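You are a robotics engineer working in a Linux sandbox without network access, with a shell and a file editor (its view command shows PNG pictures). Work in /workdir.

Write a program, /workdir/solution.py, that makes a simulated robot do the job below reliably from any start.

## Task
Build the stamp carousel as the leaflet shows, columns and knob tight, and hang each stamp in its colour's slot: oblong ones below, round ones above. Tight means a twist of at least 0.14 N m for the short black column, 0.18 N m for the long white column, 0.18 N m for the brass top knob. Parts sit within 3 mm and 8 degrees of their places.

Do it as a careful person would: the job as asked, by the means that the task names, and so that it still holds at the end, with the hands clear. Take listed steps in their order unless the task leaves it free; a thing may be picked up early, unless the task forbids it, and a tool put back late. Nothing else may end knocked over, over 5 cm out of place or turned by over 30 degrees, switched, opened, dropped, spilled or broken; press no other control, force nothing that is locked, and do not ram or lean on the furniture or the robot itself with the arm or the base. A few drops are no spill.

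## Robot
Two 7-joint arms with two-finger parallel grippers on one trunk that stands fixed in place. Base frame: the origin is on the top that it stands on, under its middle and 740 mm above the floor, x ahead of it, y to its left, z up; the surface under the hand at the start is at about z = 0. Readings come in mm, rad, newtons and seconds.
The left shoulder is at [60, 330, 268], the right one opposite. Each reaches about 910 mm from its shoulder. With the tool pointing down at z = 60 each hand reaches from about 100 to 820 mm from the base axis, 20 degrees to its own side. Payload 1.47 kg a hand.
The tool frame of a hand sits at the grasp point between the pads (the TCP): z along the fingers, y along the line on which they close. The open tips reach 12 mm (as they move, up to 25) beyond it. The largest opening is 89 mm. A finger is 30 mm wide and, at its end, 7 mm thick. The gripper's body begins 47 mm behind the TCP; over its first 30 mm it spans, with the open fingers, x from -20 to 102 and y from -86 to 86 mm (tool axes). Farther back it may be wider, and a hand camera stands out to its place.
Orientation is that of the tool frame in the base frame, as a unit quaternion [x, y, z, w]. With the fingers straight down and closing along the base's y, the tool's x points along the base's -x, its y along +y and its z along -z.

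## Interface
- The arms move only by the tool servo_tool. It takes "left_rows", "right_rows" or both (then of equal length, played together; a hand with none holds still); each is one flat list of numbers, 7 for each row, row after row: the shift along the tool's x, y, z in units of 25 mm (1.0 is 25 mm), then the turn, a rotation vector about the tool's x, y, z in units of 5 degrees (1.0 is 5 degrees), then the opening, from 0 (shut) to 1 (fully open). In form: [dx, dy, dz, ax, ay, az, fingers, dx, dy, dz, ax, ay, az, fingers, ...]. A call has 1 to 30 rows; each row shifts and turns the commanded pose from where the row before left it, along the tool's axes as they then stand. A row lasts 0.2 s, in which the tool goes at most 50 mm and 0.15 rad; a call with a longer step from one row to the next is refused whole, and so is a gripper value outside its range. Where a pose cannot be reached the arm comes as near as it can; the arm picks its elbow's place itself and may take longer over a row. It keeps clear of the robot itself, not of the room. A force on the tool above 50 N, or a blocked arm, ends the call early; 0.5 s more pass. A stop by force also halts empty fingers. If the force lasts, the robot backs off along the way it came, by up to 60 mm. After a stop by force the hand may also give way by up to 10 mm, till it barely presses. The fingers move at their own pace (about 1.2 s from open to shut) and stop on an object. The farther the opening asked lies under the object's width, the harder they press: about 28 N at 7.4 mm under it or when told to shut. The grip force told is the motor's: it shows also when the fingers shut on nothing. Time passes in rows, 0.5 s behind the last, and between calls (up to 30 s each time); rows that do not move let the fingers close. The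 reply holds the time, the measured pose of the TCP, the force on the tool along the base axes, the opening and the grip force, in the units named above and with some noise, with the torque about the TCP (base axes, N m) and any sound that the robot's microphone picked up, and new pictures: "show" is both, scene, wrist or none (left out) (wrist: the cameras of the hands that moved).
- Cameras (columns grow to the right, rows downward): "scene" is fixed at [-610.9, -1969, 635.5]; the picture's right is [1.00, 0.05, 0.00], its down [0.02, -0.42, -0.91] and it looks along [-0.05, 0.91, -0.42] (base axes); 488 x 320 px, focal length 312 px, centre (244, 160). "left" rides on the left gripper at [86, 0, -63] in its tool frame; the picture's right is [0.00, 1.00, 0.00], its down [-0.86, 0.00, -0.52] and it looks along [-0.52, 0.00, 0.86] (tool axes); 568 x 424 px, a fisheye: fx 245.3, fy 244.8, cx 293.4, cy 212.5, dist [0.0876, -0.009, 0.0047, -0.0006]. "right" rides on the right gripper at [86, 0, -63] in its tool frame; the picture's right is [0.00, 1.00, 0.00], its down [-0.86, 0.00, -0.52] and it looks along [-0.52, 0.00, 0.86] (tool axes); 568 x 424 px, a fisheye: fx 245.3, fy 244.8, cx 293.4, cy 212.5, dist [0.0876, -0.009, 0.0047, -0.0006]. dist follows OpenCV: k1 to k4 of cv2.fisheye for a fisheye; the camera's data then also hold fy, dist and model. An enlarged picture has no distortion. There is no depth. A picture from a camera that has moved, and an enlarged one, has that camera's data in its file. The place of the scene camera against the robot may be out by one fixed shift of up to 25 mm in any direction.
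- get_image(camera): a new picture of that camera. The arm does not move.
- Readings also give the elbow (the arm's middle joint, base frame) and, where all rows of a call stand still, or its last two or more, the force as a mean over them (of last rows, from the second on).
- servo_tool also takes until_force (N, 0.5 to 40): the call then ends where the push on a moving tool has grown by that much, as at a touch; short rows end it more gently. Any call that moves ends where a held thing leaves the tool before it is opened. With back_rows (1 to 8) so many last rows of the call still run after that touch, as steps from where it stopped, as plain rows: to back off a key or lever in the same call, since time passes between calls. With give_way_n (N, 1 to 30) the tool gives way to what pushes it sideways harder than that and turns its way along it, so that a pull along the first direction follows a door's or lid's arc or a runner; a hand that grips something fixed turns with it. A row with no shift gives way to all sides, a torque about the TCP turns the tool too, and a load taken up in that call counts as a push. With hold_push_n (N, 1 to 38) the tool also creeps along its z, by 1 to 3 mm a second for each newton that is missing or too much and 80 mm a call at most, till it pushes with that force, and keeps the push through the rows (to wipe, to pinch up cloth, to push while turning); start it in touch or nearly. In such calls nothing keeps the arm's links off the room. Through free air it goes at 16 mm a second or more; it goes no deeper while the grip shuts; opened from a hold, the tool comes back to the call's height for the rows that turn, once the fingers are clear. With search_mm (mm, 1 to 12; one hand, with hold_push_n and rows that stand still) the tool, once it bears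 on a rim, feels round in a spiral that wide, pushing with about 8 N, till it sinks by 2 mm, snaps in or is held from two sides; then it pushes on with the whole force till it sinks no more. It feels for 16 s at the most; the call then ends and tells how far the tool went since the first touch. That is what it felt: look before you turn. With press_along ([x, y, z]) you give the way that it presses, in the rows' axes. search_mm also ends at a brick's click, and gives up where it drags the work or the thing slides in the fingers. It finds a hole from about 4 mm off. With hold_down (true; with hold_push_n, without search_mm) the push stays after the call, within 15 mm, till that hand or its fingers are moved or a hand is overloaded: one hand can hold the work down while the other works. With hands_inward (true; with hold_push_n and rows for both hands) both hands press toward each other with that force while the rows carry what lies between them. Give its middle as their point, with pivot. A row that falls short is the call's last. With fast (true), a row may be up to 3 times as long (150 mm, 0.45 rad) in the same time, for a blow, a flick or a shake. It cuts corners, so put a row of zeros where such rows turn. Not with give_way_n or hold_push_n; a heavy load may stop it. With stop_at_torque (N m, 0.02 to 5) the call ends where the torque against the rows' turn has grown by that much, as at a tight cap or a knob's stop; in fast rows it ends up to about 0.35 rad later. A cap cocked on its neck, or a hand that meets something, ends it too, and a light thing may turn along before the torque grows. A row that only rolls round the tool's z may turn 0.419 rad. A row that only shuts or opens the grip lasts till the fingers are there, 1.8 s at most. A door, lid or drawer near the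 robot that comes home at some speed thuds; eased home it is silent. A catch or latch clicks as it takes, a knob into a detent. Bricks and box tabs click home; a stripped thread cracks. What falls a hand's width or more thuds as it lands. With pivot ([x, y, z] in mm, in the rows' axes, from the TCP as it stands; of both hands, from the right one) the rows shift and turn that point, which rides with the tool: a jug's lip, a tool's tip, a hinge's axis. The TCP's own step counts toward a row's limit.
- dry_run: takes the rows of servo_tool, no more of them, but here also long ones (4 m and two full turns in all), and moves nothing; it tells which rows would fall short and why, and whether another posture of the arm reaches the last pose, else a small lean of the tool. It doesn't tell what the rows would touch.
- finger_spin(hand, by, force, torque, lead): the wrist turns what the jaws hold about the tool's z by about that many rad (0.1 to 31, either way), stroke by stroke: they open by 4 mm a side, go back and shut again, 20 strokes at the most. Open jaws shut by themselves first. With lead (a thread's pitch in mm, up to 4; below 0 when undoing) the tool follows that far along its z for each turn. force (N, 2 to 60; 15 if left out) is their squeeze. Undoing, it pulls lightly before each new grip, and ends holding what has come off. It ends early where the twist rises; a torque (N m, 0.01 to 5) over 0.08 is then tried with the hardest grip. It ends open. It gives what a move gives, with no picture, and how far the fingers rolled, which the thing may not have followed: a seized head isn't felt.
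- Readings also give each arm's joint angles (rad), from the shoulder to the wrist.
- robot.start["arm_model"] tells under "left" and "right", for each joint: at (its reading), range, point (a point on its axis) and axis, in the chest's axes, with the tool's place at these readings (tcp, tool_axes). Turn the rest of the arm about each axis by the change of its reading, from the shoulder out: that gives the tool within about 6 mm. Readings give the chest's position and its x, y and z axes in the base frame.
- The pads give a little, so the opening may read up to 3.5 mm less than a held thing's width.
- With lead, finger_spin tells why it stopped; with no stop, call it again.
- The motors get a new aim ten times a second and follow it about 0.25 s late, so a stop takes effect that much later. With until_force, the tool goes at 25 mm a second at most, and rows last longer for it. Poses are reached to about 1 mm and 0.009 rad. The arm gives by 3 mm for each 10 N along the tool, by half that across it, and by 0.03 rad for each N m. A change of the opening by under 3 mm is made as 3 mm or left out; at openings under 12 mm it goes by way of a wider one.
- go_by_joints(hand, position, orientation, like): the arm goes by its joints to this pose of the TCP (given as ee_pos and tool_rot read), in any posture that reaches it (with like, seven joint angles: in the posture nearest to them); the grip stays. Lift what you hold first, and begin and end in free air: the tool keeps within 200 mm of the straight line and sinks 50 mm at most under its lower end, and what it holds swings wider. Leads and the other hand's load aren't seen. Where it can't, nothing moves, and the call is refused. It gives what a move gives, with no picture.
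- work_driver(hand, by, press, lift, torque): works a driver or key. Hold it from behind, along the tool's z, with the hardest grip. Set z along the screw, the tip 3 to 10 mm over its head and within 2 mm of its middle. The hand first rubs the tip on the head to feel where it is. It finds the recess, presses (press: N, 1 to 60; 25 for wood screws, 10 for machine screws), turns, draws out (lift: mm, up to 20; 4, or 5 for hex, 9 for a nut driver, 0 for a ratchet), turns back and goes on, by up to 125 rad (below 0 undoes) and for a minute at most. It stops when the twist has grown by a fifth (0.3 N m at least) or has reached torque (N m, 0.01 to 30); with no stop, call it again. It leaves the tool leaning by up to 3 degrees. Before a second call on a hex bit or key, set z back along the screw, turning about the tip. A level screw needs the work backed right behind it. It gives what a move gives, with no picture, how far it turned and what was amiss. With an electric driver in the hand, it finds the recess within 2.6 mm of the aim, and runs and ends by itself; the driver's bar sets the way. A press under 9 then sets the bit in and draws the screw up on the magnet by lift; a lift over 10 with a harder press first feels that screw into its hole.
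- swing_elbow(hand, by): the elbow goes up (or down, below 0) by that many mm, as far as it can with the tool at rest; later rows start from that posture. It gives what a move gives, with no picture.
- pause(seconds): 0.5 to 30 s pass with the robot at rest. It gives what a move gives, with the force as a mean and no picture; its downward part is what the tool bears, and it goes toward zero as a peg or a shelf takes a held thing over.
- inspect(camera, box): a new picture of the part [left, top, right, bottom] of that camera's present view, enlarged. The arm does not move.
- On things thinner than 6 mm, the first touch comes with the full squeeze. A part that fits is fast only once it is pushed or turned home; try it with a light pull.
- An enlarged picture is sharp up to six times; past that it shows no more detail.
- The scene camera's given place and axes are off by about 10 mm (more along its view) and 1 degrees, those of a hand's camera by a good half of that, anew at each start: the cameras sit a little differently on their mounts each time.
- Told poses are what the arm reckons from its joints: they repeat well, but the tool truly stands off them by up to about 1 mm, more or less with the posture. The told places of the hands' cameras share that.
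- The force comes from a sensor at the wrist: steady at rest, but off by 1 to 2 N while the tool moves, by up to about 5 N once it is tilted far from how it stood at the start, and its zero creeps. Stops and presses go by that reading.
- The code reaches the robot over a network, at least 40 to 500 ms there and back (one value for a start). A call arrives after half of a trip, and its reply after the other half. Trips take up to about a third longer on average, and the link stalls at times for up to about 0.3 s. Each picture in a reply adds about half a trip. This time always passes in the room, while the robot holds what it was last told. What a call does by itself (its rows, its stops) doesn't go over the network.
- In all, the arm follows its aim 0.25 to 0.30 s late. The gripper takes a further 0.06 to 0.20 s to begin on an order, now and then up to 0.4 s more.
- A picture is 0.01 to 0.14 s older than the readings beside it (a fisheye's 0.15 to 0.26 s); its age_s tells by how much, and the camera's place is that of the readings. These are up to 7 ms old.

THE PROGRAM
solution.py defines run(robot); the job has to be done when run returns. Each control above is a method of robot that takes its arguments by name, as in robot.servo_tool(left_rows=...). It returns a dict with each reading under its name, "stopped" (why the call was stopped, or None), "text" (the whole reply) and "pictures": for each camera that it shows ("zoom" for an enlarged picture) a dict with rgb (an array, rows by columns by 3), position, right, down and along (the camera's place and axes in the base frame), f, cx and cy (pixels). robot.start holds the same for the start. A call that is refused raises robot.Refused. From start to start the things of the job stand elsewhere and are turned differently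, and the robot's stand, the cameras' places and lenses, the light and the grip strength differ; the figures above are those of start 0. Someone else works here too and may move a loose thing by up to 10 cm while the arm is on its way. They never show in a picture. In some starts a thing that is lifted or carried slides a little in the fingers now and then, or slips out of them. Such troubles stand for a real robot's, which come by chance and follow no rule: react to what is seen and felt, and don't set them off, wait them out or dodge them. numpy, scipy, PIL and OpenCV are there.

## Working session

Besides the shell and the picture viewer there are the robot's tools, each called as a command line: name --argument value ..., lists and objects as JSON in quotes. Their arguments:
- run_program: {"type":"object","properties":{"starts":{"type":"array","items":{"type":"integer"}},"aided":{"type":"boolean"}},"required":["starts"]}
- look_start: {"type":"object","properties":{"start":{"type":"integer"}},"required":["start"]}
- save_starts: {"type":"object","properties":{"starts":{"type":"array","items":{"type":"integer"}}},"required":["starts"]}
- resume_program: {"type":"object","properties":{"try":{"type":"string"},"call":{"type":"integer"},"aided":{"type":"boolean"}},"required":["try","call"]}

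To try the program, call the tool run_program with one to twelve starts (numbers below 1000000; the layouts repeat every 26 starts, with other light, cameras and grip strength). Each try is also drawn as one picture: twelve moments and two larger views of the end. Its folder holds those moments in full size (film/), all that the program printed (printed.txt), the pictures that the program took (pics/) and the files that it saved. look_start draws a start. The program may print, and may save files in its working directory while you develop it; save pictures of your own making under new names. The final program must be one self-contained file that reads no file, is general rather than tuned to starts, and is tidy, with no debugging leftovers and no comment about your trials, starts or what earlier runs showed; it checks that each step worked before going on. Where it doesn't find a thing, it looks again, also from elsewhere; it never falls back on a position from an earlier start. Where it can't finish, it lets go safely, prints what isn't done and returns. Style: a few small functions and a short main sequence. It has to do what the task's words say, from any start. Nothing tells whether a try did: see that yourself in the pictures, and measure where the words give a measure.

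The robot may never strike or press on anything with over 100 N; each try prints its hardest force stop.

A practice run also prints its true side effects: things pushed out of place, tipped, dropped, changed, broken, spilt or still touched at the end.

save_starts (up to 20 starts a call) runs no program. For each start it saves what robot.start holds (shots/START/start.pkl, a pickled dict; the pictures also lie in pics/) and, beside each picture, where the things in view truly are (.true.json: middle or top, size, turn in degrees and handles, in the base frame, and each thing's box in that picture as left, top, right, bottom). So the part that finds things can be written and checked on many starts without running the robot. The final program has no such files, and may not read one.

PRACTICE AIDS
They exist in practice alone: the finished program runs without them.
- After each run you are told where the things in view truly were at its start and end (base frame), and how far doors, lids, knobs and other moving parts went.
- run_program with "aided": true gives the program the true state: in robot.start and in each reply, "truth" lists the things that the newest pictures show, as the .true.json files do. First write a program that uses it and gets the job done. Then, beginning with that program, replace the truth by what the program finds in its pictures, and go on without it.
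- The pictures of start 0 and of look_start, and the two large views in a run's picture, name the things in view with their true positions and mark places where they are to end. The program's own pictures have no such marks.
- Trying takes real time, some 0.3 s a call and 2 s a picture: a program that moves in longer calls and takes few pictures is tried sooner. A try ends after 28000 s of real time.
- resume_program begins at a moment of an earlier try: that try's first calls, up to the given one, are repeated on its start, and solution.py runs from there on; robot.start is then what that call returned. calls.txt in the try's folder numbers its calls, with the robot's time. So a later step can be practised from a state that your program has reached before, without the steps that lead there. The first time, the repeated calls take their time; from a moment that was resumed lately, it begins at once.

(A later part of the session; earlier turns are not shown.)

```bash
cd /workdir && cat src/40* src/50*
```

```text
# ---------------------------------------------------------------- the workplace

NEAR, FAR = np.array([[-360, -572], [428, 592]])  # the table's corners, from where the base is put out
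MAST = [(Pose([-45, 0, 400], turn(Y, -0.1)), (30, 400)), (Pose([0, 0, 30]), (52, 32))]


def furniture(middle):
    """The table, the walls behind and to its left, the cabinet to its right and the leaflet's stand, as solids."""
    return [(Pose(middle + [0, 0, -515]), (2000, 2000, 500)),
            (Pose(middle + [FAR[0] + 500, 0, 0]), (500, 2000, 2000)),
            (Pose(middle + [0, FAR[1] + 500, 0]), (2000, 500, 2000)),
            (Pose(middle + [450, NEAR[1] - 520, 0]), (500, 500, 2000)),
            (Pose(middle + [216, -20, 0], turn(Y, 0.35)).nudged([40, 0, 142]), (40, 212, 142))]


class Cell:
    """The robot, and what it knows of the things round it."""

    def __init__(self, robot):
        self.robot, self.reply = robot, robot.start
        self.hands = [Hand(self, 'left'), Hand(self, 'right')]
        self.middle = None  # of the table
        self.base = Thing('base', BASE)
        self.things = [self.base, *job_list(self.base)]
        self.shaken = False  # whether the carousel may have been moved
        self.doubted = False  # whether the last glance at it suggested so
        self.wound = 0.0  # how its uppermost disc was turned when the last thread was tightened
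        self.verdicts = {}  # what has been worked out about holds since the robot last moved

    def call(self, control, **arguments):
        """The robot's reply, or None if it refuses."""
        try:
            reply = getattr(self.robot, control)(**arguments)
        except self.robot.Refused:
            return None
        if 'left_ee_pos' in reply:
            self.reply, self.verdicts = reply, {}
        return reply

    def fixed(self, *without):
        items = [] if self.middle is None else furniture(self.middle)
        items += MAST + [(Pose(hand.arm.shoulder * [1, 1, 0]), (65, 12)) for hand in self.hands]
        return items + [item for thing in self.things if thing.pose and thing not in without for item in thing.solids()]

    def solids(self, *without):
        """What the arms have to keep clear of."""
        return Solids(self.fixed(*without))

    def screens(self, *without):
        """What may block a camera's view."""
        return Solids(self.fixed(*without) + [item for hand in self.hands if hand.load not in (None, *without)
                                              for item in hand.load.solids(hand.pose @ hand.hold)])

    def on_table(self, points):
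        if self.middle is None:
            return (np.abs(points[:, :2] - [250, 0]) < 350).all(1)
        spots = (points - self.middle)[:, :2]
        return ((spots > NEAR + 8) & (spots < FAR - 8)).all(1)

    def nearest_hands(self, point):
        return sorted(self.hands, key=lambda hand: apart(hand.arm.shoulder, point))

    def carrier(self):
        return next((hand for hand in self.hands if hand.load), None)

    def lost(self):
        return [thing for thing in self.things if not thing.pose and all(hand.load is not thing for hand in self.hands)]

    def loose(self):
        return [thing for thing in self.things if thing.pose and not thing.seated]

    def seated(self):
        return [thing for thing in self.things if thing.seated]

    def move_carousel(self, part, pose):
        """Takes a part's new pose: the whole carousel shifts with it, and what rests on a disc turns with it."""
        change, shift = pose @ part.pose.inverse(), pose.p - part.pose.p
        for thing in self.seated():
            thing.pose = change @ thing.pose if part.keyed and thing.rests_on(part) else thing.pose + shift


# ---------------------------------------------------------------- finding things

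SURE, LIKELY, SEEN = 0.5, 0.35, 0.3  # shares of a thing's outline that the pictures bear out
# How far a pose may be out, in mm along and rad round three axes.
ROUGHLY = np.array([20, 20, 12, 0, 0, 0])
ON_TABLE = np.array([6, 6, 0, 0, 0, 0.3])
IN_HAND = np.array([4, 0.3, 4, 0.01, 0.15, 0.08])
IN_SLOT = np.array([4, 1.5, 0.5, 0.03, 0.05, 0.2])
ON_STUD = np.array([2, 2, 0, 0, 0, 0.08])
ON_THREAD = np.array([0.7, 0.7, 3, 0.01, 0.01, 0])
MOUNT_SPREAD = np.array([6, 6, 8, 0.012, 0.012, 0.012])


def base_in(cell, view):
    """The base's pose in a view of an uncorrected camera, with the quality of that find."""
    best, screens = (0, None), cell.screens(cell.base)
    for _, guess in guesses(view, BASE, BASE.main, Pose(), screens):
        pose, quality = fit([view], cell.base, guess, screens, ROUGHLY, reaches=(14, 10, 6, 3))
        around = view.project(pose @ (90 * circle(24)))
        quality *= (view.has(around, 'table') & view.framed(around)).mean()
        best = max(best, (quality, pose), key=lambda find: find[0])
    return best


def find_base(cell):
    """Draws both hands in and up, which is safe in an unknown room, and looks round for the base."""
    for hand in cell.hands:
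        foot = hand.arm.shoulder * [1, 1, 0]
        hand.slide(Pose(foot + 290 * heading(bearing(hand.pose.p - foot)) + 360 * Z, hand.pose.R))
    for roll in (0, 1.0, 1.0, 1.0, 1.0):
        for hand in cell.hands:
            if roll:
                hand.slide(hand.aim.nudged([0, 0, 0], [0, 0, roll * hand.side]))
            quality, pose = base_in(cell, hand.look())
            if quality > 0.4:
                cell.middle = pose.p * [1, 1, 0]
                cell.base.pose = Pose(cell.middle)
                return
    raise Trouble('the base is nowhere to be seen')


def choose_rest(cell, hand):
    """The folded posture that is turned as far from the other arm as the room allows."""
    postures = [hand.arm.folded(hand.side * angle) for angle in np.arange(1.0, -0.5, -0.1)]
    room = [min(40, hand.gap(q, cell.solids(), hand_balls(60), hand.other.berth())) for q in postures]
    hand.rest = postures[np.argmax(room)]


def tour(cell, hand, stops):
    """Takes a picture at each stop, from the first of its poses that can be reached."""
    views = []
    for poses in stops:
        for pose in poses:
            q = hand.reach([pose], cell.solids(), hand.end_balls(), 25)
            if q is not None and cell.on_table(pose.p[None]):
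                with suppress(NoWay):
                    hand.travel(q, pose)
                    views.append(hand.look())
                    break
    return views


def overview(hand, shift=0.0):
    """Stops from which a hand sees its side of the table, looking this way and that along an arc."""
    foot, arc = hand.arm.shoulder * [1, 1, 0], [(1.3, -1), (0.35, -1), (-0.45, -1), (-0.95, 1), (-0.25, 1), (0.7, 1)]
    return [[Pose(foot + radius * heading(hand.side * (angle + shift)) + 300 * Z,
                  down(hand.side * (angle + shift + way * np.pi / 2))) for radius in (360, 300, 240)]
            for angle, way in arc]


def round_about(hand, point, heights):
    """Stops from which a hand sees a point from all sides."""
    away = bearing(point - hand.arm.shoulder)
    return [[Pose(point * [1, 1, 0] + shift * heading(away) + (height + abs(shift) / 3) * Z,
                  down(away + hand.side * (k + 0.5 - len(heights) / 2) * 2 * np.pi / len(heights)))
             for shift in (0, 50, -50, 110, -110, -200)] for k, height in enumerate(heights)]


def round_carousel(cell, hand):
    """Stops from which a hand sees the carousel from the side, and the table under it."""
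    return [[Pose(cell.base.pose.p + 170 * way + 170 * Z, down(bearing(way) + angle)) for angle in (0, 0.5, -0.5)]
            for way in circle(5)]


def calibrate(cell, hand, views):
    """Corrects a hand's camera by where it sees the base from many sides; returns the base's place by this arm."""
    screens, state = cell.screens(cell.base), np.zeros(8)
    finds = [(view, *base_in(cell, view)) for view in views]
    finds = [(view, pose) for view, quality, pose in finds if quality > 0.3 and apart(pose.p, cell.base.pose.p) < 45]
    if len(finds) < 3:
        raise Trouble(f'the {hand.name} camera does not see the base')

    def misses(x):
        hand.mount = x[:6] * MOUNT_SPREAD
        pose = cell.base.pose + [*x[6:], 0]
        return np.concatenate([trace.merit * trace.misses(pose) for trace in traces] + [0.5 * x[:6]])

    for reach in (3, 2, 1.5):
        traces = [Trace(view, cell.base, pose, screens, reach) for view, pose in finds]
        state = least_squares(misses, state, loss='cauchy', f_scale=0.2 * reach, diff_step=1e-4).x
        misses(state)
        finds = [(view, cell.base.pose + [*state[6:], 0]) for view, _ in finds]
    return finds[0][1]


def showing(views, thing, pose, screens):
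    """The views that show a thing in that pose, the nearest first."""
    probes = pose @ thing.kind.main.probes
    views = [view for view in views if view.shows(probes, screens).mean() > 0.6]
    return sorted(views, key=lambda view: np.linalg.norm(view.eye - pose.p))[:4]


def colour_score(views, thing, pose):
    return np.mean([likeness(view, thing.kind, pose.p, pose.R) for view in views] or 0)


def settle(views, thing, guess, screens):
    """Refines a guess at a thing on the table; returns how well the views bear it out, and the pose."""
    views = showing(views, thing, guess, screens)
    if not views:
        return 0, guess
    pose, quality = fit(views, thing, guess, screens, ON_TABLE, reaches=(9, 5, 3, 1.5))
    return quality * colour_score(views, thing, pose), pose


def end_for_end(thing, pose):
    middle = pose @ thing.kind.main.middle
    return upright(middle, np.pi) @ (pose - middle)


def candidates(views, thing, rests, screens):
    """The likeliest poses of a thing on the table, each with its rating."""
    seeds = sorted([(np.linalg.norm(view.eye - pose.p) / 2000 - score, pose)
                    for rest, view, cue in product(rests, views, [thing.kind.main, *thing.kind.marks[:1]])
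                    for score, pose in guesses(view, thing.kind, cue, rest, screens)], key=lambda seed: seed[0])
    distinct = []
    for _, pose in seeds:
        if not any(apart(other.p, pose.p) < 12 and other.axis @ pose.axis > 0.9 for other in distinct):
            distinct.append(pose)
    scores = [colour_score(showing(views, thing, pose, screens), thing, pose) for pose in distinct[:40]]
    finds = [settle(views, thing, distinct[k], screens) for k in np.argsort(scores)[::-1][:5] if scores[k] > 0.55]
    return finds + [settle(views, thing, end_for_end(thing, pose), screens)
                    for rating, pose in finds if rating > 0.25 and pose.axis[2] < 0.9]


def read_label(views, thing, screens):
    """Turns an oblong stamp's pose half round if the views show its label on the other side."""
    for view in views if thing.kind.labels else ():
        side = np.sign((view.eye - thing.pose.p) @ thing.pose.R[:, 0])
        face = thing.pose @ np.array([(10 * side, y, z) for y in np.linspace(-13, 13, 9) for z in (5.5, 8, 10.5)])
        pixels = view.project(face)
        size = np.linalg.norm(pixels[12] - pixels[14]) * min(1, np.linalg.norm(pixels[1] - pixels[-2]) / 10)
        if view.shows(face, screens).all() and abs((view.eye - thing.pose.p) @ thing.pose.R[:, 0]) > 30:
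            thing.label += side * (0.6 - view.has(pixels, 'wood').mean()) * np.clip(size - 1, 0, 4)
    if thing.label < 0:
        thing.pose, thing.label = thing.pose @ upright([0, 0, 0], np.pi), -thing.label


def search(cell, views, lowest):
    """Looks for the lost things in the views, giving each place to the thing that suits it best."""
    finds = []
    for thorough in (False, True):
        screens = cell.screens()
        finds += [(rating, thing, pose) for thing in cell.lost() for rating, pose
                  in candidates(views, thing, thing.kind.rests[:None if thorough else 1], screens)]
        for rating, thing, pose in sorted(finds, key=lambda find: -find[0]):
            free = cell.solids().gap(placed(pose, thing.kind.balls)).min() > -6
            if free and not thing.pose and rating > (lowest if thorough else 0.6):
                thing.pose, thing.label = pose, 0
                read_label(views, thing, cell.screens(thing))
    return finds


def survey(cell):
    """Finds the base, corrects both cameras by it and finds the loose things."""
    find_base(cell)
    views, places = [], []
    for hand in cell.hands:
        choose_rest(cell, hand)
    for hand in cell.hands:
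        hand.other.park()
        own = tour(cell, hand, overview(hand) + round_about(hand, cell.middle, (60, 170, 60, 170)))
        places.append(calibrate(cell, hand, own))
        views += own
    cell.base.pose, cell.middle = places[0], places[0].p
    cell.hands[1].bias = places[1].p - places[0].p
    search(cell, views, LIKELY)


def locate(cell, thing):
    """Looks for a lost thing: round where it was last, then all over the table, then under the carousel."""
    near = (thing.last_seen or cell.base.pose).p
    first, second = cell.nearest_hands(near)
    shift, views = RANDOM.uniform(-0.25, 0.25), []
    for hand, stops, lowest in [(first, round_about(first, near, [max(170, near[2] + 130)] * 4), SURE),
                                (first, overview(first, shift), SURE), (second, overview(second, shift), SURE),
                                (first, round_carousel(cell, first), LIKELY)]:
        hand.other.park()
        views += tour(cell, hand, stops)
        if not find_on_carousel(cell, views, thing):
            search(cell, views, lowest)
        if thing.pose:
            return
    raise Trouble(f'the {thing.name} is nowhere to be seen')


def find_carousel(cell):
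    """Rises clear of wherever the carousel may now be and measures its base or its discs; returns the views."""
    plates = [thing for thing in cell.seated() if thing.kind.is_plate]
    part, cell.shaken = plates[-1], True
    height = max(thing.pose.p[2] + thing.kind.height for thing in cell.seated()) + 120
    for hand in cell.hands:
        with suppress(NoWay):
            hand.slide(hand.aim + max(0, height - hand.aim.p[2]) * Z)
    hand = next(hand for hand in cell.nearest_hands(part.pose.p) if not hand.load)
    hand.other.park()
    views = tour(cell, hand, round_about(hand, part.pose.p, [height] * 4))
    screens = cell.screens(*cell.seated())
    finds = [settle(views, part, part.pose, screens), *candidates(views, part, [Pose(part.pose.p * Z)], screens)]
    rating, pose = max(finds, key=lambda find: find[0])
    if rating < 0.2:
        raise Trouble('the carousel is nowhere to be seen')
    cell.move_carousel(part, pose)
    for disc in plates[1:]:
        pose, quality = fit(views, disc, disc.pose, cell.screens(disc), ON_STUD, reaches=(9, 5, 3, 1.5))
        if quality > SEEN:
            cell.move_carousel(disc, pose)
    cell.shaken = False
    return views


# ---------------------------------------------------------------- checking by sight

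def missing(cell, views, thing):
    """Whether the views show the spot where a thing should be, but not its colour."""
    main, screens = thing.kind.main, cell.screens(thing)
    probes = thing.pose @ main.probes
    hits = np.concatenate([view.has(view.project(probes), main.colour)[view.shows(probes, screens)] for view in views])
    return len(hits) > 15 and hits.mean() < 0.2


def lose(thing):
    thing.pose, thing.last_seen, thing.seated = None, thing.pose, False


def review(cell, view):
    """Follows up those loose things that the view shows to have been moved."""
    gone = [thing for thing in cell.loose() if apart(thing.pose.p, view.eye) < 300 and missing(cell, [view], thing)]
    for thing in gone:
        lose(thing)
    if gone:
        search(cell, [view], SURE)
    for thing in gone:
        thing.pose = thing.pose or thing.last_seen


def check_target(cell, view, thing, limit):
    """Corrects the pose of the thing about to be taken, and calls the pick off if it is not as it was."""
    before = thing.pose
    thing.pose, quality = fit([view], thing, before, cell.screens(thing), ON_TABLE)
    thing.label = min(thing.label, 1)
    read_label([view], thing, cell.screens(thing))
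    if quality < SEEN:
        thing.pose = before
        lose(thing)
        search(cell, [view], SURE)
    if quality < SEEN or apart(thing.pose.p, before.p) > limit or thing.pose.R[:, 0] @ before.R[:, 0] < 0.95:
        raise Trouble(f'the {thing.name} is not where it was')


def check_hold(cell, view, hand):
    """Corrects the hold; that of a small thing only sideways and round its axis, unless it has plainly slid or swung."""
    thing, tool, before, screens = hand.load, hand.pose, hand.pose @ hand.hold, cell.screens(hand.load)
    near = fit([view], thing, before, screens, IN_HAND / 2, tool.R, (2, 1.5, 1.5))
    far = fit([view], thing, before, screens, IN_HAND, tool.R, (8, 5, 3, 1.5))
    pose, quality = far if far[1] > near[1] + 0.03 else near
    if quality > SEEN:
        hold, waist, ends = tool.inverse() @ pose, thing.kind.tips / 2 * Z, np.outer([0, thing.kind.height], Z)
        across_view = np.cross(pose @ ends - before @ ends, unit(before @ ends - view.eye))
        plain = thing.kind.is_plate or np.linalg.norm(across_view, axis=1).max() > 2.5
        turned = hand.hold @ upright([0, 0, 0], (before.inverse() @ pose).yaw)
        hand.hold = hold if plain else turned + Y * (hold @ waist - turned @ waist)


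def check_carousel(cell, view, part):
    """Has the carousel measured anew if it does not seem to be where it was; the hand hides too much of it here."""
    quality = fit([view], part, part.pose, cell.screens(part), ON_STUD, reaches=(1.5,))[1]
    cell.shaken = cell.doubted = quality < LIKELY and not cell.doubted
    if cell.shaken:
        raise Trouble(f'the {part.name} does not seem to be where it was')


def find_on_carousel(cell, views, thing):
    """Looks for a thing that was let go at its place, and notes whether it sits right. Tells whether it is there."""
    if not (thing.last_seen and thing.support.seated) or np.linalg.norm(thing.last_seen.p - thing.place.p) > 40:
        return False
    place, freedom = thing.place, IN_SLOT if thing.hangs else ON_THREAD if thing.twist else ON_STUD
    spot = [*(thing.last_seen if thing.hangs else place).p[:2], place.p[2]]
    turns = [upright(spot, thing.last_seen.yaw + bearing(way)) for way in circle(72 if thing.kind.is_plate else 1)]
    tries = {turns[0], max(turns, key=lambda pose: colour_score(views, thing, pose))}
    pose, quality = max([fit(views, thing, guess, cell.screens(thing), freedom, place.R) for guess in tries],
                        key=lambda find: find[1])
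    if quality < SEEN:
        return False
    if freedom is ON_STUD:
        cell.move_carousel(cell.base, cell.base.pose + (pose.p - place.p))
    off = thing.place.inverse() @ pose
    home = off.p[0] < 2.2 and (np.abs(off.p) < [4, 4, 3]).all() if thing.hangs else np.linalg.norm(off.p) < 3
    thing.seated = thing.tight and home and not (thing.keyed and abs(off.yaw) > np.radians(5.5))
    thing.pose = upright(thing.place.p if thing.seated else pose.p, pose.yaw)
    return True
```

```bash
cd /workdir && cat src/60* src/70*
```

```text
# ---------------------------------------------------------------- planning

ANGLES = np.radians(sorted(range(-165, 181, 15), key=abs))
EIGHTHS = np.radians([0, 45, -45, 90, -90, 135, -135])
LEANS, TILTS = (0, 0.26, -0.26, 0.47, -0.47, 0.62, -0.62), (0, 0.2, -0.2, 0.38, -0.38)
CARRY = 85  # the height at which fingers and loads pass over the things on the table
# What a grasp is asked for, in turn: the margin with which it leads on to the seat, if it has to; its leans, its own
# margin and the play beside each finger.
ANY_GRASP = [(None, LEANS[:1], 12, 9), (None, LEANS[:1], 6, 6), (None, LEANS[1:], 6, 6), (None, LEANS, 2, 4)]
DIRECT_GRASP = [(8, LEANS[:1], 12, 9), (8, LEANS[:1], 6, 6), (8, LEANS[1:], 6, 6), (2, LEANS, 6, 6)]
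BEST_GRASP = [*DIRECT_GRASP, *ANY_GRASP[:3], (2, LEANS, 2, 4), ANY_GRASP[3]]


class Pick:
    """How a hand goes about taking a thing."""

    def __init__(self, hand, thing, tool, width, play):
        self.hand, self.thing, self.width, self.opening = hand, thing, width, round(width + 2 * play)
        self.hold = tool.inverse() @ thing.pose
        top = (placed(thing.pose, thing.kind.balls) @ [0, 0, 1, 1]).max()
        self.back = max(top + 20, CARRY) - (tool @ [0, 0, fingertip(width)])[2]
        self.posture = None

    def tool(self, share=0.0):
        """The tool's pose at the thing as it now lies, or that share of the way back to where it hovers."""
        return (self.thing.pose @ self.hold.inverse()).nudged([0, 0, -share * self.back])


def at_tips(point, axes, width):
    """The tool's pose when its fingertips, shut on that width, are at the point."""
    return Pose(point, axes).nudged([0, 0, -fingertip(width)])


def grasps(hand, thing, leans, play):
    """Tool poses that take hold of a thing, each with the width closed on; the handiest come first."""
    kind, pose = thing.kind, thing.pose
    if pose.axis[2] > 0.9:
        wish = pose.yaw if kind.labels else bearing(pose.p - hand.arm.shoulder)
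        for shallow, lean, angle in product((1, 0)[:1 + thing.hangs], leans, ANGLES):
            aside = shallow * 14 * np.sin(lean)  # brings the thing toward the fingers' lower corners
            point = pose @ [0, 0, kind.tips + shallow * (15 - abs(aside)) * abs(np.sin(lean))]
            yield at_tips(point, down(wish + angle) @ turn(Y, lean), kind.width).nudged(aside * X), kind.width
        return
    for lean, tilt, way, at in product(leans, TILTS[:1 if kind.labels else None], (-1, 1), kind.sides):
        axes, middle = down(bearing(way * pose.axis)) @ turn(X, tilt) @ turn(Y, lean), pose @ [0, 0, at]
        width = np.ptp(kind.parts[0].corners @ pose.R.T @ axes[:, 1])
        depth = middle[2] - 1.5 - (width / 2 + play + 7) * abs(np.sin(tilt)) - 15 * abs(np.sin(lean))
        if depth > 2:
            yield at_tips(middle - depth * axes[:, 2] / axes[2, 2], axes, width), width


def can_be_offered(hold):
    """Whether the load is held from the side, with its top away from the camera and free for the other hand."""
    return hold.axis[0] < -0.8 and hold.axis[2] > -0.12


def leads_to_seat(cell, pick, margin):
    """Whether a thing that is picked up so can be seated without being put down again."""
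    hold = pick.hold
    case = pick.hand, pick.thing, margin, *np.rint(20 * hold.R[:, 0 if pick.thing.keyed else 2:]).flat
    if case not in cell.verdicts:
        cell.verdicts[case] = can_be_offered(hold) or plan_seat(cell, pick.hand, pick.thing, hold, [margin])
    return cell.verdicts[case]


def plan_pick(cell, thing, demands, extra=()):
    solids = Solids(cell.fixed(thing, thing.mounted and thing.support) + list(extra))
    for (onward, leans, margin, play), hand in product(demands, cell.nearest_hands(thing.pose.p)):
        for tool, width in grasps(hand, thing, leans, play):
            pick = Pick(hand, thing, tool, width, play)
            if not onward or leads_to_seat(cell, pick, onward):
                way = [pick.tool(1), pick.tool(0.5), tool, tool + CARRY * Z]
                pick.posture = hand.reach(way, solids, hand_balls(pick.opening), margin)
                if pick.posture is not None:
                    return pick
    return None


def crowds(cell, thing):
    """Whether a thing stands where the stamps go in, or could not be taken once the carousel is built."""
    distance, base = apart(thing.pose.p, cell.base.pose.p), cell.base.pose
    if thing.mounted or distance > 220:
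        return False
    if thing.pose.axis[2] > 0.9 and distance < max(140, 110 + thing.kind.radius):
        return True
    return not plan_pick(cell, thing, ANY_GRASP[1:3], [(base + 78 * Z, (97, 36)), (base + 168 * Z, (68, 55))])


def choose_pick(cell, thing):
    """The pick of that thing, or of one that has to be put aside first."""
    others = sorted([other for other in cell.loose() if other is not thing and not other.mounted],
                    key=lambda other: apart(other.pose.p, thing.pose.p))
    crowding = [other for other in others if thing is not cell.things[1] and crowds(cell, other)]
    hemming = [other for other in others if apart(other.pose.p, thing.pose.p) < 130 + other.kind.radius]
    for choice in [*crowding, thing, *hemming]:
        pick = plan_pick(cell, choice, BEST_GRASP if choice is thing else ANY_GRASP)
        if pick:
            return pick
    raise Trouble(f'no hand gets at the {thing.name}')


def tool_for(spot, rest, hold, yaw):
    """The tool's pose, facing that way, for its load to rest so at the spot."""
    tool = rest @ hold.inverse()
    return upright(spot, yaw - tool.yaw) @ tool


def seating_tool(thing, hold, yaw):
    return thing.place @ hold.inverse() if thing.keyed else tool_for(thing.place.p, Pose(), hold, yaw)


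def way_in(thing):
    """The shifts from its place by which a thing comes to it, the farthest first."""
    out = thing.place.R[:, 0]
    mouth = (26 + thing.kind.parts[0].half[0]) * out + 14 * Z
    return [mouth + 31 * Z, mouth, 14 * Z] if thing.hangs else [50 * Z]


def held_well(thing, hold):
    """Whether a part to be screwed on is held along its axis, and any other part well above what it will rest on."""
    if thing.twist:
        return -hold.axis[2] > np.cos(0.08)
    corners = hold.inverse() @ [(x, 0, fingertip(thing.kind.width)) for x in (-15, 15)]
    return -hold.axis[2] > 0.75 and corners[:, 2].min() > thing.kind.tips - 2.5


def plan_seat(cell, hand, thing, hold, margins=(8, 1)):
    """The posture and pose from which a hand can seat a thing that it holds so, or None."""
    if not held_well(thing, hold):
        return None
    wish = thing.place.yaw if thing.hangs else bearing(thing.place.p - hand.arm.shoulder)
    solids, end = cell.solids(thing, thing.support), hand_balls(thing.kind.width + 9)
    for margin, angle in product(margins, ANGLES[:1 if thing.keyed else None]):
        tool = seating_tool(thing, hold, wish + angle)
        way = [tool + shift for shift in way_in(thing)] + [tool]
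        if thing.twist:
            way += [tool.nudged([0, 0, 0], [0, 0, roll]) for roll in (1, 2, 1, 0, -1, -2)]
        posture = hand.reach(way, solids, end, margin)
        if posture is not None:
            return posture, way[0]
    return None


def plan_handover(cell, giver):
    """Where a hand offers its load, low and over a clear spot, and the postures of both arms for it; or None."""
    if not can_be_offered(giver.hold):
        return None
    solids, axes = cell.solids(), frame(np.array([0, -giver.side, -1]), np.array([0, giver.side, -1]))
    spots = np.array(list(product((250, 330, 410), range(-200, 201, 50), (170, 230, 300))))
    costs = [spot[2] + abs(spot[1]) / 4 - min(200, apart(spot, cell.base.pose.p)) for spot in spots]
    for spot in spots[np.argsort(costs)]:
        offer = Pose(spot, axes)
        first = giver.reach([offer, offer.nudged([0, 0, -60])], solids, giver.end_balls(), 25)
        if first is not None:
            tool, rival = taking_tool(giver.load, offer @ giver.hold), giver.berth(first, hand_balls(26)) - [0, 0, 0, 23]
            second = giver.other.reach([tool.nudged([0, 0, -75]), tool], solids, hand_balls(46), 25, rival)
            if second is not None:
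                return offer, first, second
    return None


def taking_tool(thing, pose):
    return at_tips(pose @ [0, 0, thing.kind.tips], frame(-pose.axis, X), thing.kind.width)


def free_spots(cell, hand, radius, enough):
    """Spots on the table, at least 40 mm apart; roomy ones that both arms reach come first."""
    spots = cell.middle + np.mgrid[-175:176:25, -500:501:25, 0:1].reshape(3, -1).T
    taken = Solids(cell.fixed()[1:] + [(cell.base.pose, (135, 50))])
    room = taken.gap(np.c_[spots + 8 * Z, np.full(len(spots), radius)])
    reaches = cdist(spots[:, :2], [other.arm.shoulder[:2] for other in cell.hands])
    costs = (4 * (np.abs(reaches - 445) - 175).clip(0).sum(1) - 6 * room.clip(None, enough)
             + np.linalg.norm(spots - hand.pose.p, axis=1) / 4 + RANDOM.uniform(0, 40, len(spots)))
    while room.max() > 8:
        spot = spots[np.argmin(np.where(room > 8, costs, np.inf))]
        room[np.linalg.norm(spots - spot, axis=1) < 40] = 0
        yield spot


def ways_down(cell, hand):
    """Postures above, and the tool's poses at, spots where a hand can put its load down standing or as it lay."""
    kind, standing = hand.load.kind, hand.hold.axis[2] < -0.75
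    rest = Pose() if standing else hand.load.last_seen - hand.load.last_seen @ [0, 0, kind.height / 2] * [1, 1, 0]
    solids, end = cell.solids(), np.vstack([hand_balls(round(hand.width + 14)), hand.end_balls()])
    for spot in free_spots(cell, hand, *((kind.radius, 50) if standing else (kind.height / 2, 100))):
        for angle in EIGHTHS:
            tool = tool_for(spot, rest, hand.hold, bearing(spot - hand.arm.shoulder) + angle)
            posture = hand.reach([tool + CARRY * Z, tool + CARRY / 2 * Z, tool + 2 * Z], solids, end, 8)
            if posture is not None:
                yield posture, tool
                if standing:
                    break


def plan_set_down(cell, hand):
    """A way to put the load down, if possible so that it can be taken straight to its seat from there."""
    thing, ways = hand.load, list(islice(ways_down(cell, hand), 40))
    for posture, tool in ways if thing.support.seated else ():
        thing.pose = tool @ hand.hold
        pick, thing.pose = plan_pick(cell, thing, DIRECT_GRASP[1:]), None
        if pick:
            return posture, tool
    if not ways:
        raise Trouble(f'there is no room to put the {thing.name} down')
    return ways[0]


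# ---------------------------------------------------------------- the steps of the job

PITCH = 1.25
COLUMN_TORQUE, KNOB_TORQUE = 0.35, 0.25  # the columns get more, so that they do not turn on when the knob is tightened


def make_room(cell):
    """Draws the base a little away from an arm's foot if it stands too close to that for every slot to be reached."""
    base, solids = cell.base, Solids(cell.fixed(cell.base)[1:])
    away = base.pose.p - cell.nearest_hands(base.pose.p)[0].arm.shoulder
    if np.hypot(*away[:2]) > 230 or not (pick := plan_pick(cell, base, ANY_GRASP[:2])):
        return
    shift = max((36 * heading(bearing(away) + angle) for angle in ANGLES[:7]),
                key=lambda shift: min(10, solids.gap(placed(base.pose + shift, BASE.balls)).min()))
    hand, cell.shaken = pick.hand, True
    go_to(pick)
    reach_for(pick)
    hand.grip(0)
    hand.slide(hand.aim + shift, speed=20, until_force=25)
    cell.move_carousel(base, base.pose + (hand.pose.p - pick.tool().p) * [1, 1, 0])
    hand.grip(pick.opening)
    hand.withdraw(CARRY)


def go_to(pick):
    pick.hand.other.park()
    pick.hand.grip(pick.opening)
    pick.hand.travel(pick.posture, pick.tool(1))


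def reach_for(pick):
    pick.hand.slide(pick.tool(1))
    if pick.hand.slide(pick.tool(), until_force=3):
        raise Trouble(f'the fingers touched something on their way to the {pick.thing.name}')


def take(cell, pick):
    """Takes hold of a thing and, unless it is on its thread, lifts it clear."""
    hand, thing, mounted = pick.hand, pick.thing, pick.thing.mounted
    go_to(pick)
    view = hand.look()
    check_target(cell, view, thing, 8)
    review(cell, view)
    reach_for(pick)
    check_target(cell, hand.look(), thing, 4)
    if apart(pick.tool().p, hand.pose.p) > 1.2:
        hand.slide(hand.aim + (pick.tool().p - hand.pose.p) * [1, 1, 0])
    hand.close_on(thing, thing.pose, pick.width)
    if mounted and thing.twist:
        tighten(cell, hand)
        return check_seat(cell, hand, thing)
    tool = hand.aim
    for shift in way_in(thing)[::-1] if mounted else [CARRY * Z]:
        hand.slide(tool + shift, speed=40 if mounted else 120)


def hand_over(cell, giver, offer, first, second):
    """Passes a thing that was picked up lying to the other hand, which takes it along its axis."""
    taker, thing = giver.other, giver.load
    taker.park()
    giver.travel(first, offer)
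    check_hold(cell, giver.look(), giver)
    pose = giver.pose @ giver.hold
    tool = taking_tool(thing, pose)
    taker.grip(thing.kind.width + 20)
    taker.travel(second, tool.nudged([0, 0, -75]))
    if taker.slide(tool, until_force=4):
        raise Trouble(f'the fingers touched something on their way to the {thing.name}')
    giver.feel()
    taker.close_on(thing, pose, thing.kind.width)
    giver.load = None
    giver.grip(giver.width + 22)
    giver.withdraw(60)
    giver.park()


def set_down(cell, hand):
    thing = hand.load
    hand.other.park()
    posture, tool = plan_set_down(cell, hand)
    hand.travel(posture, tool + CARRY * Z)
    view, rest = hand.look(), tool @ hand.hold
    check_hold(cell, view, hand)
    review(cell, view)
    if (tool @ hand.hold).axis @ rest.axis < 0.97:
        raise Trouble(f'the {thing.name} has swung round in the fingers')
    if hand.slide(tool + 22 * Z, until_force=3):
        raise Trouble(f'something is in the way of the {thing.name}')
    hand.slide(tool - 6 * Z, speed=10, until_force=3)
    hand.give_up_load()
    thing.pose = rest
    hand.grip(hand.width + 14)
    hand.withdraw(CARRY)


def seat(cell, hand, posture, above):
    """Brings the load to its place on the carousel and fits it there."""
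    thing = hand.load
    hand.other.park()
    hand.travel(posture, above)
    view = hand.look()
    check_hold(cell, view, hand)
    if thing.hangs or thing.twist:
        check_carousel(cell, view, thing.support)
    posture, above = plan_seat(cell, hand, thing, hand.hold) or (None, None)
    if above and alike(above, hand.pose) and np.abs(posture - hand.q)[:4].max() < 0.4:
        hand.slide(above)
        (hang if thing.hangs else screw_on if thing.twist else slip_on)(cell, hand, above - way_in(thing)[0])
        check_seat(cell, hand, thing)


def misfit(cell, hand):
    cell.shaken = True
    return Trouble(f'the {hand.load.name} does not go into its place')


def feel_for_stud(hand):
    hand.rows([STILL] * 3, hold_push_n=10, search_mm=5, press_along=(hand.pose.R.T @ -Z).tolist())


def slip_on(cell, hand, tool):
    """Lowers a disc over the stud of its column, which has a thin tip and then a shoulder."""
    touched = hand.slide(tool - 5 * Z, speed=15, until_force=2.5)
    for _ in range(3):
        if hand.pose.p[2] > tool.p[2] + 4:
            feel_for_stud(hand)
    if not touched or hand.pose.p[2] > tool.p[2] + 10:
        hand.slide(hand.aim + 40 * Z, speed=40)
        raise misfit(cell, hand)
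    hand.give_up_load()
    hand.grip(hand.width + 14)


def screw_on(cell, hand, tool):
    """Lowers a part onto its stud and gives it a first turn; a light pull tells whether the thread has taken."""
    hand.slide(tool + 14 * Z, until_force=3)
    for retry in (False, True, True):
        if not hand.slide(hand.aim - 15 * Z, speed=8, until_force=3):
            break
        if retry:
            feel_for_stud(hand)
        hand.slide(hand.aim.nudged([0, 0, 0.2], 0.6 * Z))
        height = hand.pose.p[2]
        if hand.slide(hand.aim + 8 * Z, speed=5, until_force=3) and hand.pose.p[2] < height + 3:
            return tighten(cell, hand)
    raise misfit(cell, hand)


def tighten(cell, hand):
    """Spins the part home, and then tries it with the full grip for the twist that it holds."""
    thing = hand.load
    torque = KNOB_TORQUE if thing.kind is KNOB else COLUMN_TORQUE
    hand.give_up_load()
    for _ in range(5):
        reply = cell.call('finger_spin', hand=hand.name, by=31, force=15, torque=torque, lead=PITCH)
        hand.aim, hand.opening = hand.pose, hand.width
        if reply and reply['stopped'] and holds_twist(hand, thing.twist + 0.04):
            thing.tight = True
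            return
    raise Trouble(f'the {thing.name} does not get tight')


def holds_twist(hand, twist):
    """Grips the part and turns it on by a few small steps; tells whether it resists with that twist."""
    if hand.q[6] > 2.5:
        hand.slide(hand.aim.nudged([0, 0, 0], -0.5 * Z))
    opening, idle = hand.opening, hand.read('ft_torque')[2]
    hand.grip(0)
    for _ in range(8):
        hand.rows([(np.zeros(3), 0.035 * Z), STILL, STILL])
        if held := hand.read('ft_torque')[2] - idle >= twist:
            break
    hand.grip(opening)
    return held


def hang(cell, hand, tool):
    """Slides a stamp's neck in to the end of its slot, and lowers its head onto the disc."""
    (out, side, _), (above, mouth, inside) = hand.load.place.R.T, way_in(hand.load)
    for aside in np.outer([0, 2.5, -2.5], side):
        if hand.slide(tool + aside + mouth, until_force=3):
            raise misfit(cell, hand)
        if not hand.slide(tool + aside + inside + 5 * out, speed=12, until_force=4):
            hand.slide(tool + aside + inside - 4 * out, speed=6, until_force=2.5)
        if (hand.pose.p - tool.p) @ out < 6:
            break
        hand.slide(tool + aside + mouth, speed=40)
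    else:
        hand.slide(tool + above)
        raise misfit(cell, hand)
    rest = hand.pose - inside + 0.7 * out
    if not hand.slide(rest + 4 * Z, until_force=6):
        hand.slide(rest - 2 * Z, speed=8, until_force=2.5)
    hand.give_up_load()
    hand.grip(31)


def check_seat(cell, hand, thing):
    """Looks at a thing that was just let go at its place, and draws the hand back."""
    view = hand.look()
    hand.withdraw(thing.kind.height - thing.kind.tips + 30)
    if not find_on_carousel(cell, [view], thing) or not thing.seated:
        lose(thing)
        cell.shaken = True
        raise Trouble(f'the {thing.name} does not seem to sit right')
    if thing.twist:
        find_carousel(cell)
        cell.wound = thing.support.pose.yaw


def check_all(cell):
    """Looks the finished carousel over for stamps that have left their slots and for threads that were turned back."""
    views = find_carousel(cell)
    for thing in cell.things:
        if thing.hangs and missing(cell, views, thing):
            lose(thing)
        elif thing.kind is KNOB and wrap(thing.support.pose.yaw - cell.wound) > np.radians(4):
            thing.seated = thing.tight = False
```

```bash
cd /workdir && cat src/80* bx.py devlog.py body.py lg.sh mk.sh t47.py; ls
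```

```text
# ---------------------------------------------------------------- the job

def advance(cell, thing):
    """Takes the next step toward having that thing seated."""
    hand = cell.carrier()
    if cell.shaken:
        find_carousel(cell)
    elif not hand and not thing.pose:
        locate(cell, thing)
    elif not hand:
        take(cell, choose_pick(cell, thing))
    elif hand.load is thing and (plan := plan_seat(cell, hand, thing, hand.hold)):
        seat(cell, hand, *plan)
    elif hand.load is thing and (plan := plan_handover(cell, hand)):
        hand_over(cell, hand, *plan)
    else:
        set_down(cell, hand)


def back_off(cell):
    """Draws the hands back from whatever went wrong, the empty one first."""
    for hand in sorted(cell.hands, key=lambda hand: bool(hand.load)):
        if hand.rest is not None and hand.pose.p[2] < 340:
            if not hand.load and hand.opening == 0:
                hand.grip(hand.width + 14)
            hand.withdraw(40)


def attempt(cell, step, *arguments):
    """Runs a step; tells whether it went without trouble."""
    try:
        step(cell, *arguments)
        return True
    except Trouble as trouble:
        print(f'Trying again: {trouble}.')
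        return step is not back_off and attempt(cell, back_off) and False


def see_to(cell, thing):
    """Works on a thing till it is seated or too much has gone wrong; tells whether it is seated."""
    steps = troubles = 0
    for hand in cell.hands:
        hand.barred.clear()
    while not thing.seated and steps < 30 and troubles < 10:
        steps, troubles = steps + 1, troubles + (not attempt(cell, advance, thing))
    return thing.seated


def build(cell):
    """Seats the things in their order, till all are there at a last look or one cannot be seated."""
    for _ in range(3):
        if not all(see_to(cell, thing) for thing in cell.things):
            return
        if attempt(cell, check_all) and all(thing.seated for thing in cell.things):
            return


def leave(cell):
    if cell.carrier():
        set_down(cell, cell.carrier())
    for hand in cell.hands:
        hand.park()


def run(robot):
    cell = Cell(robot)
    if any(attempt(cell, survey) for _ in range(3)):
        attempt(cell, make_room)
        build(cell)
        any(attempt(cell, leave) for _ in range(3))
    left = [thing.name for thing in cell.things if not thing.seated]
    print('Not done: ' + ', '.join(left) if left else 'The carousel is built and all stamps hang in their slots.')
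import sys,glob,pickle,json
# usage: bx.py [stop=NAME] [run=RUN call=N]
o=dict(a.split('=') for a in sys.argv[1:])
src=''.join(open(f).read() for f in sorted(glob.glob('src/*.py')))
if 'final' in o: open('solution.py','w').write(src); sys.exit()
state=start=None
if 'run' in o:
    d=sorted(glob.glob('runs/'+o['run']))[-1]; state=pickle.load(open(d+'/states.pkl','rb'))[int(o['call'])]
    s=pickle.load(open(d+'/rec.pkl','rb'))[0][2]; start=json.loads(json.dumps({k:s[k] for k in('arm_model','chest position')},default=lambda a:a.tolist()))
open('solution.py','w').write(src+open('devlog.py').read()+f'STOP={o.get("stop")!r}\nSTATE={state!r}\nSTART={start!r}\n'+open('body.py').read()+(open(o['exp']).read() if 'exp' in o else ''))


# ======== development only
import time as _time, pickle as _pickle, sys as _sys, json as _json, traceback as _tb
np.set_printoptions(precision=1, suppress=True, linewidth=200)
class Logged:
    def __init__(s, robot, n0=0):
        s.r=robot; s.start=robot.start; s.Refused=robot.Refused; s.n=n0; s.f=open('log.txt','w'); s.t0=_time.time(); s.npic=0
        s.rec=[('start',{},{a:b for a,b in robot.start.items() if a!='pictures'})]
    def note(s,*a):
        print('#',*a,file=s.f,flush=True)
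    def __getattr__(s,name):
        def f(**k):
            hands=[h for h in('left','right') if h+'_rows' in k or k.get('hand')==h or k.get('camera')==h]
            arg={a:b for a,b in k.items() if a not in('left_rows','right_rows','hand','orientation','camera','like')}
            if 'position' in arg: arg['position']=[round(v,1) for v in arg['position']]
            for h in hands:
                if h+'_rows' in k:
                    r=np.array(k[h+'_rows']).reshape(-1,7); arg['n']=len(r); arg['d']=(r[:,:3].sum(0)*25).round(1).tolist(); arg['o']=round(float(r[-1,6])*88.8)
                    if np.abs(r[:,3:6].sum(0)).max()>.1: arg['w']=(r[:,3:6].sum(0)*5).round(0).tolist()
            try: r=getattr(s.r,name)(**k)
            except s.Refused as e:
                print('REFUSED',name,hands,arg,np.round(k.get('like',[]),2).tolist(),e,file=s.f,flush=True); s.rec.append((name,k,str(e))); raise
            s.n+=1
            s.rec.append((name,k,{a:b for a,b in r.items() if a!='pictures'}|{'pictures':{c:{a:b for a,b in p.items() if a!='rgb'} for c,p in (r.get('pictures') or {}).items()}}))
            extra=[l.replace('the commanded pose now lies on the row\'s line, as far along as the tool got','').replace('the force on the tool changed by as much as was asked','TOUCH') for l in r['text'].split('\n') if not l.startswith(('left_','right_','t:','chest','head','taken')) and 'joints allow' not in l]
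            line=f"{s.n} {r.get('t','')} {name} {''.join(h[0].upper() for h in hands)} {arg if arg else ''}"
            if r.get('pictures'): s.npic+=1; line+=f' pic{s.npic}'
            elif 'left_ee_pos' in r and name!='pause':
                for h in hands or ('left','right'):
                    line+=f" p{r[h+'_ee_pos']} F{r[h+'_contact_force']} T{r[h+'_ft_torque']} w{r[h+'_grip_width']}"
                    if name=='go_by_joints': line+=' dq%.2f'%np.abs(np.array(k['like'])-r[h+'_joint angles']).max()
                    if name in('go_by_joints','finger_spin'): line+=f" j{np.round(r[h+'_joint angles'],2).tolist()}"
            if name!='pause': print(line.replace("'",'').replace(', ',','),*extra,file=s.f,flush=True)
            return r
        return f
    def close(s):
        _pickle.dump(s.rec,open('rec.pkl','wb')); s.note('real time %.0f'%(_time.time()-s.t0))
import builtins as _b
_states={}
def _P(p): return None if p is None else (p.p.tolist(),p.R.tolist())
def _U(p): return None if p is None else Pose(p[0],np.array(p[1]))
def dump(c):
    return dict(middle=c.middle.tolist(),shaken=c.shaken,wound=float(c.wound),
      things=[(_P(t.pose),_P(t.last_seen),bool(t.seated),bool(t.tight),float(t.label)) for t in c.things],
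      hands=[(h.bias.tolist(),h.mount.tolist(),h.table_colour.tolist(),_P(h.aim),float(h.opening),h.load and c.things.index(h.load),_P(h.hold),h.rest.tolist()) for h in c.hands])
def undump(c,s):
    c.middle=np.array(s['middle']); c.shaken=s["shaken"]; c.wound=s.get("wound",0)
    for t,(a,b,d,e,f) in zip(c.things,s['things']): t.pose,t.last_seen,t.seated,t.tight,t.label=_U(a),_U(b),d,e,f
    for h,(a,b,tc,d,e,f,g,i) in zip(c.hands,s['hands']):
        h.bias,h.mount,h.table_colour,h.aim,h.opening,h.load,h.hold,h.rest=np.array(a),np.array(b),np.float32(tc),_U(d),e,f and c.things[f],_U(g),np.array(i)
def _hook(robot):
    G=globals(); note=robot.note; quiet=[0]
    def step(name,text):
        f=G[name]
        def g(*a):
            note('==',name,text(*a)); return f(*a)
        G[name]=g
    step('take',lambda c,p:f'{p.thing.name} {p.hand.name} at {p.thing.pose.p} open {p.opening} hold axis {p.hold.axis.round(2).tolist()} d {np.degrees(p.hold.inverse().yaw):.0f}')
    for n in('hand_over','set_down','seat'): step(n,lambda c,h,*a:f'{h.load.name} {h.name}')
    step('locate',lambda c,t:t.name); step('check_seat',lambda c,h,t:t.name)
    for n in('find_carousel','check_all','leave','back_off'): step(n,lambda c:'')
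    for n in('candidates','base_in'):
        def hush(*a,f=G[n]):
            quiet[0]+=1
            try: return f(*a)
            finally: quiet[0]-=1
        G[n]=hush
    f0=fit
    def fit_(views,thing,pose,screens,freedom,axes=np.eye(3),*a,**k):
        p,q=f0(views,thing,pose,screens,freedom,axes,*a,**k)
        if not quiet[0]:
            m=thing.kind.main.middle
            note(f'fit {_sys._getframe(1).f_code.co_name} {thing.name} q{q:.2f} d{(p@m-pose@m)@axes} w{np.degrees(rotvec(p.R@pose.R.T)@axes)} at{p.p}')
            _states[robot.n,len(_states)]=('fit',_sys._getframe(1).f_code.co_name,thing.name,_P(pose),_P(p),q,robot.npic,dump(views[0].hand.cell))
        return p,q
    G['fit']=fit_
    s0=search
    def search_(cell,views,lowest):
        lost=cell.lost(); finds=s0(cell,views,lowest)
        for t in lost: note('search',t.name,'LOST' if not t.pose else f'{t.pose.p} ax{t.pose.axis} yaw {np.degrees(t.pose.yaw):.0f} lab {t.label:.1f}',' '.join('%.2f%s'%(r,'*' if t.pose and apart(p.p,t.pose.p)<1e-6 else '') for r,th,p in sorted(finds,key=lambda f:-f[0]) if th is t))
        return finds
    G['search']=search_
    a0=advance
    def advance_(cell,thing):
        _states[robot.n]=dump(cell); note('STATE',robot.n); t0=_time.process_time()
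        if thing.name==STOP: raise SystemExit
        a0(cell,thing)
    G['advance']=advance_
    def print_(*a,**k):
        if k: return _b.print(*a,**k)
        _b.print(f'[{robot.n}]',*a); note('!!',*a); quiet.append(str(a))
        if sum('nowhere' in x for x in quiet[1:])>2: raise SystemExit
    G['print']=print_
_run=run
def run(robot):
    if STATE: robot.start=dict(START,**robot.start)
    robot=Logged(robot); _hook(robot)
    if STATE: globals()['survey']=lambda cell:undump(cell,STATE)
    try: _run(robot)
    except SystemExit: pass
    except Exception as e: robot.note(_tb.format_exc()); _b.print('CRASH',repr(e)[:200])
    finally: robot.close(); _pickle.dump(_states,open('states.pkl','wb'))
# lg.sh RUN from to : compact call log
awk -v a=$2 -v b=$3 '{ if ($1 ~ /^[0-9]+$/) n=$1; if (n>=a && n<=b) print }' runs/$1/log.txt | grep -v "get_image\|STATE" | sed "s, hardest press.*so far: [0-9]*,," | sed 's/{position: [^}]*}//; s/servo_tool //; s/go_by_joints/go/; s/until_force/uf/; s/stopped in row \([0-9]*\) ([a-z]* hand): TOUCH.*/TOUCH\1/; s/: /:/g; s/press_along[^]]*]//; s/,d:\[0.0,0.0,0.0\]//' | if [ -z "$T" ]; then sed 's/ T\[[^]]*\]//'; else cat; fi | cut -c1-${W:-170}
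(python3 t12.py 0 1 2 3 4 6 7 8 9 10 11 12 13 14 > v/m1.txt &  python3 t12.py 5 15 16 17 18 19 20 21 22 23 24 25 > v/m2.txt; wait); cut -c1-${1:-170} v/m1.txt v/m2.txt
from t12 import *
for lo,rad in((-9,290),(-.2,330),(0,290),(0,330)):
  o=[]
  for n in sorted(int(d) for d in os.listdir('shots')):
    c=shot(n); c.middle=np.array([*BASES[n%26],0.]); S=c.solids()
    for h in c.hands:
        foot=h.arm.shoulder*[1,1,0]; b=bearing(h.pose.p-foot)
        if h.side>0: b=max(b,lo)
        goal=foot+rad*heading(b)+360*Z; q=h.q; g=[]
        for s in np.linspace(0,1,8):
            q2=h.arm.solve(Pose(h.pose.p+s*(goal-h.pose.p),h.pose.R),q)
            if q2 is None: g.append(-99); break
            q=q2; tool,near,far=h.arm.body(q); g.append(S.gap(np.vstack([near[-4:],far,placed(tool,hand_balls(88))])).min())
        o.append((round(min(g[1:])),round(g[0]),n,h.name[0]))
  print(lo,rad,sorted(o)[:9])
ba.py
body.py
bx.py
bx.sh
cam.py
devlog.py
e1.py
e2.py
e3.py
e4.py
ed.py
exp_base.py
kin.py
lg.sh
lib.py
lib0.py
lib1.py
m2.py
meas.py
mk.sh
mock.py
montage.py
p1.py
pics
room0.py
runs
shots
show.py
solution.py
src
start0
t1.py
t10.py
t11.py
t12.py
t13.py
t14.py
t15.py
t16.py
t17.py
t18.py
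t19.py
t2.py
t20.py
t21.py
t22.py
t23.py
t24.py
t25.py
t26.py
t27.py
t28.py
t29.py
t3.py
t30.py
t31.py
t32.py
t33.py
t34.py
t35.py
t36.py
t37.py
t38.py
t39.py
t3b.py
t4.py
t40.py
t41.py
t42.py
t43.py
t44.py
t45.py
t46.py
t47.py
t5.py
t6.py
t7.py
t8.py
t9.py
t_kin.py
topview.py
v
vis0.py
```

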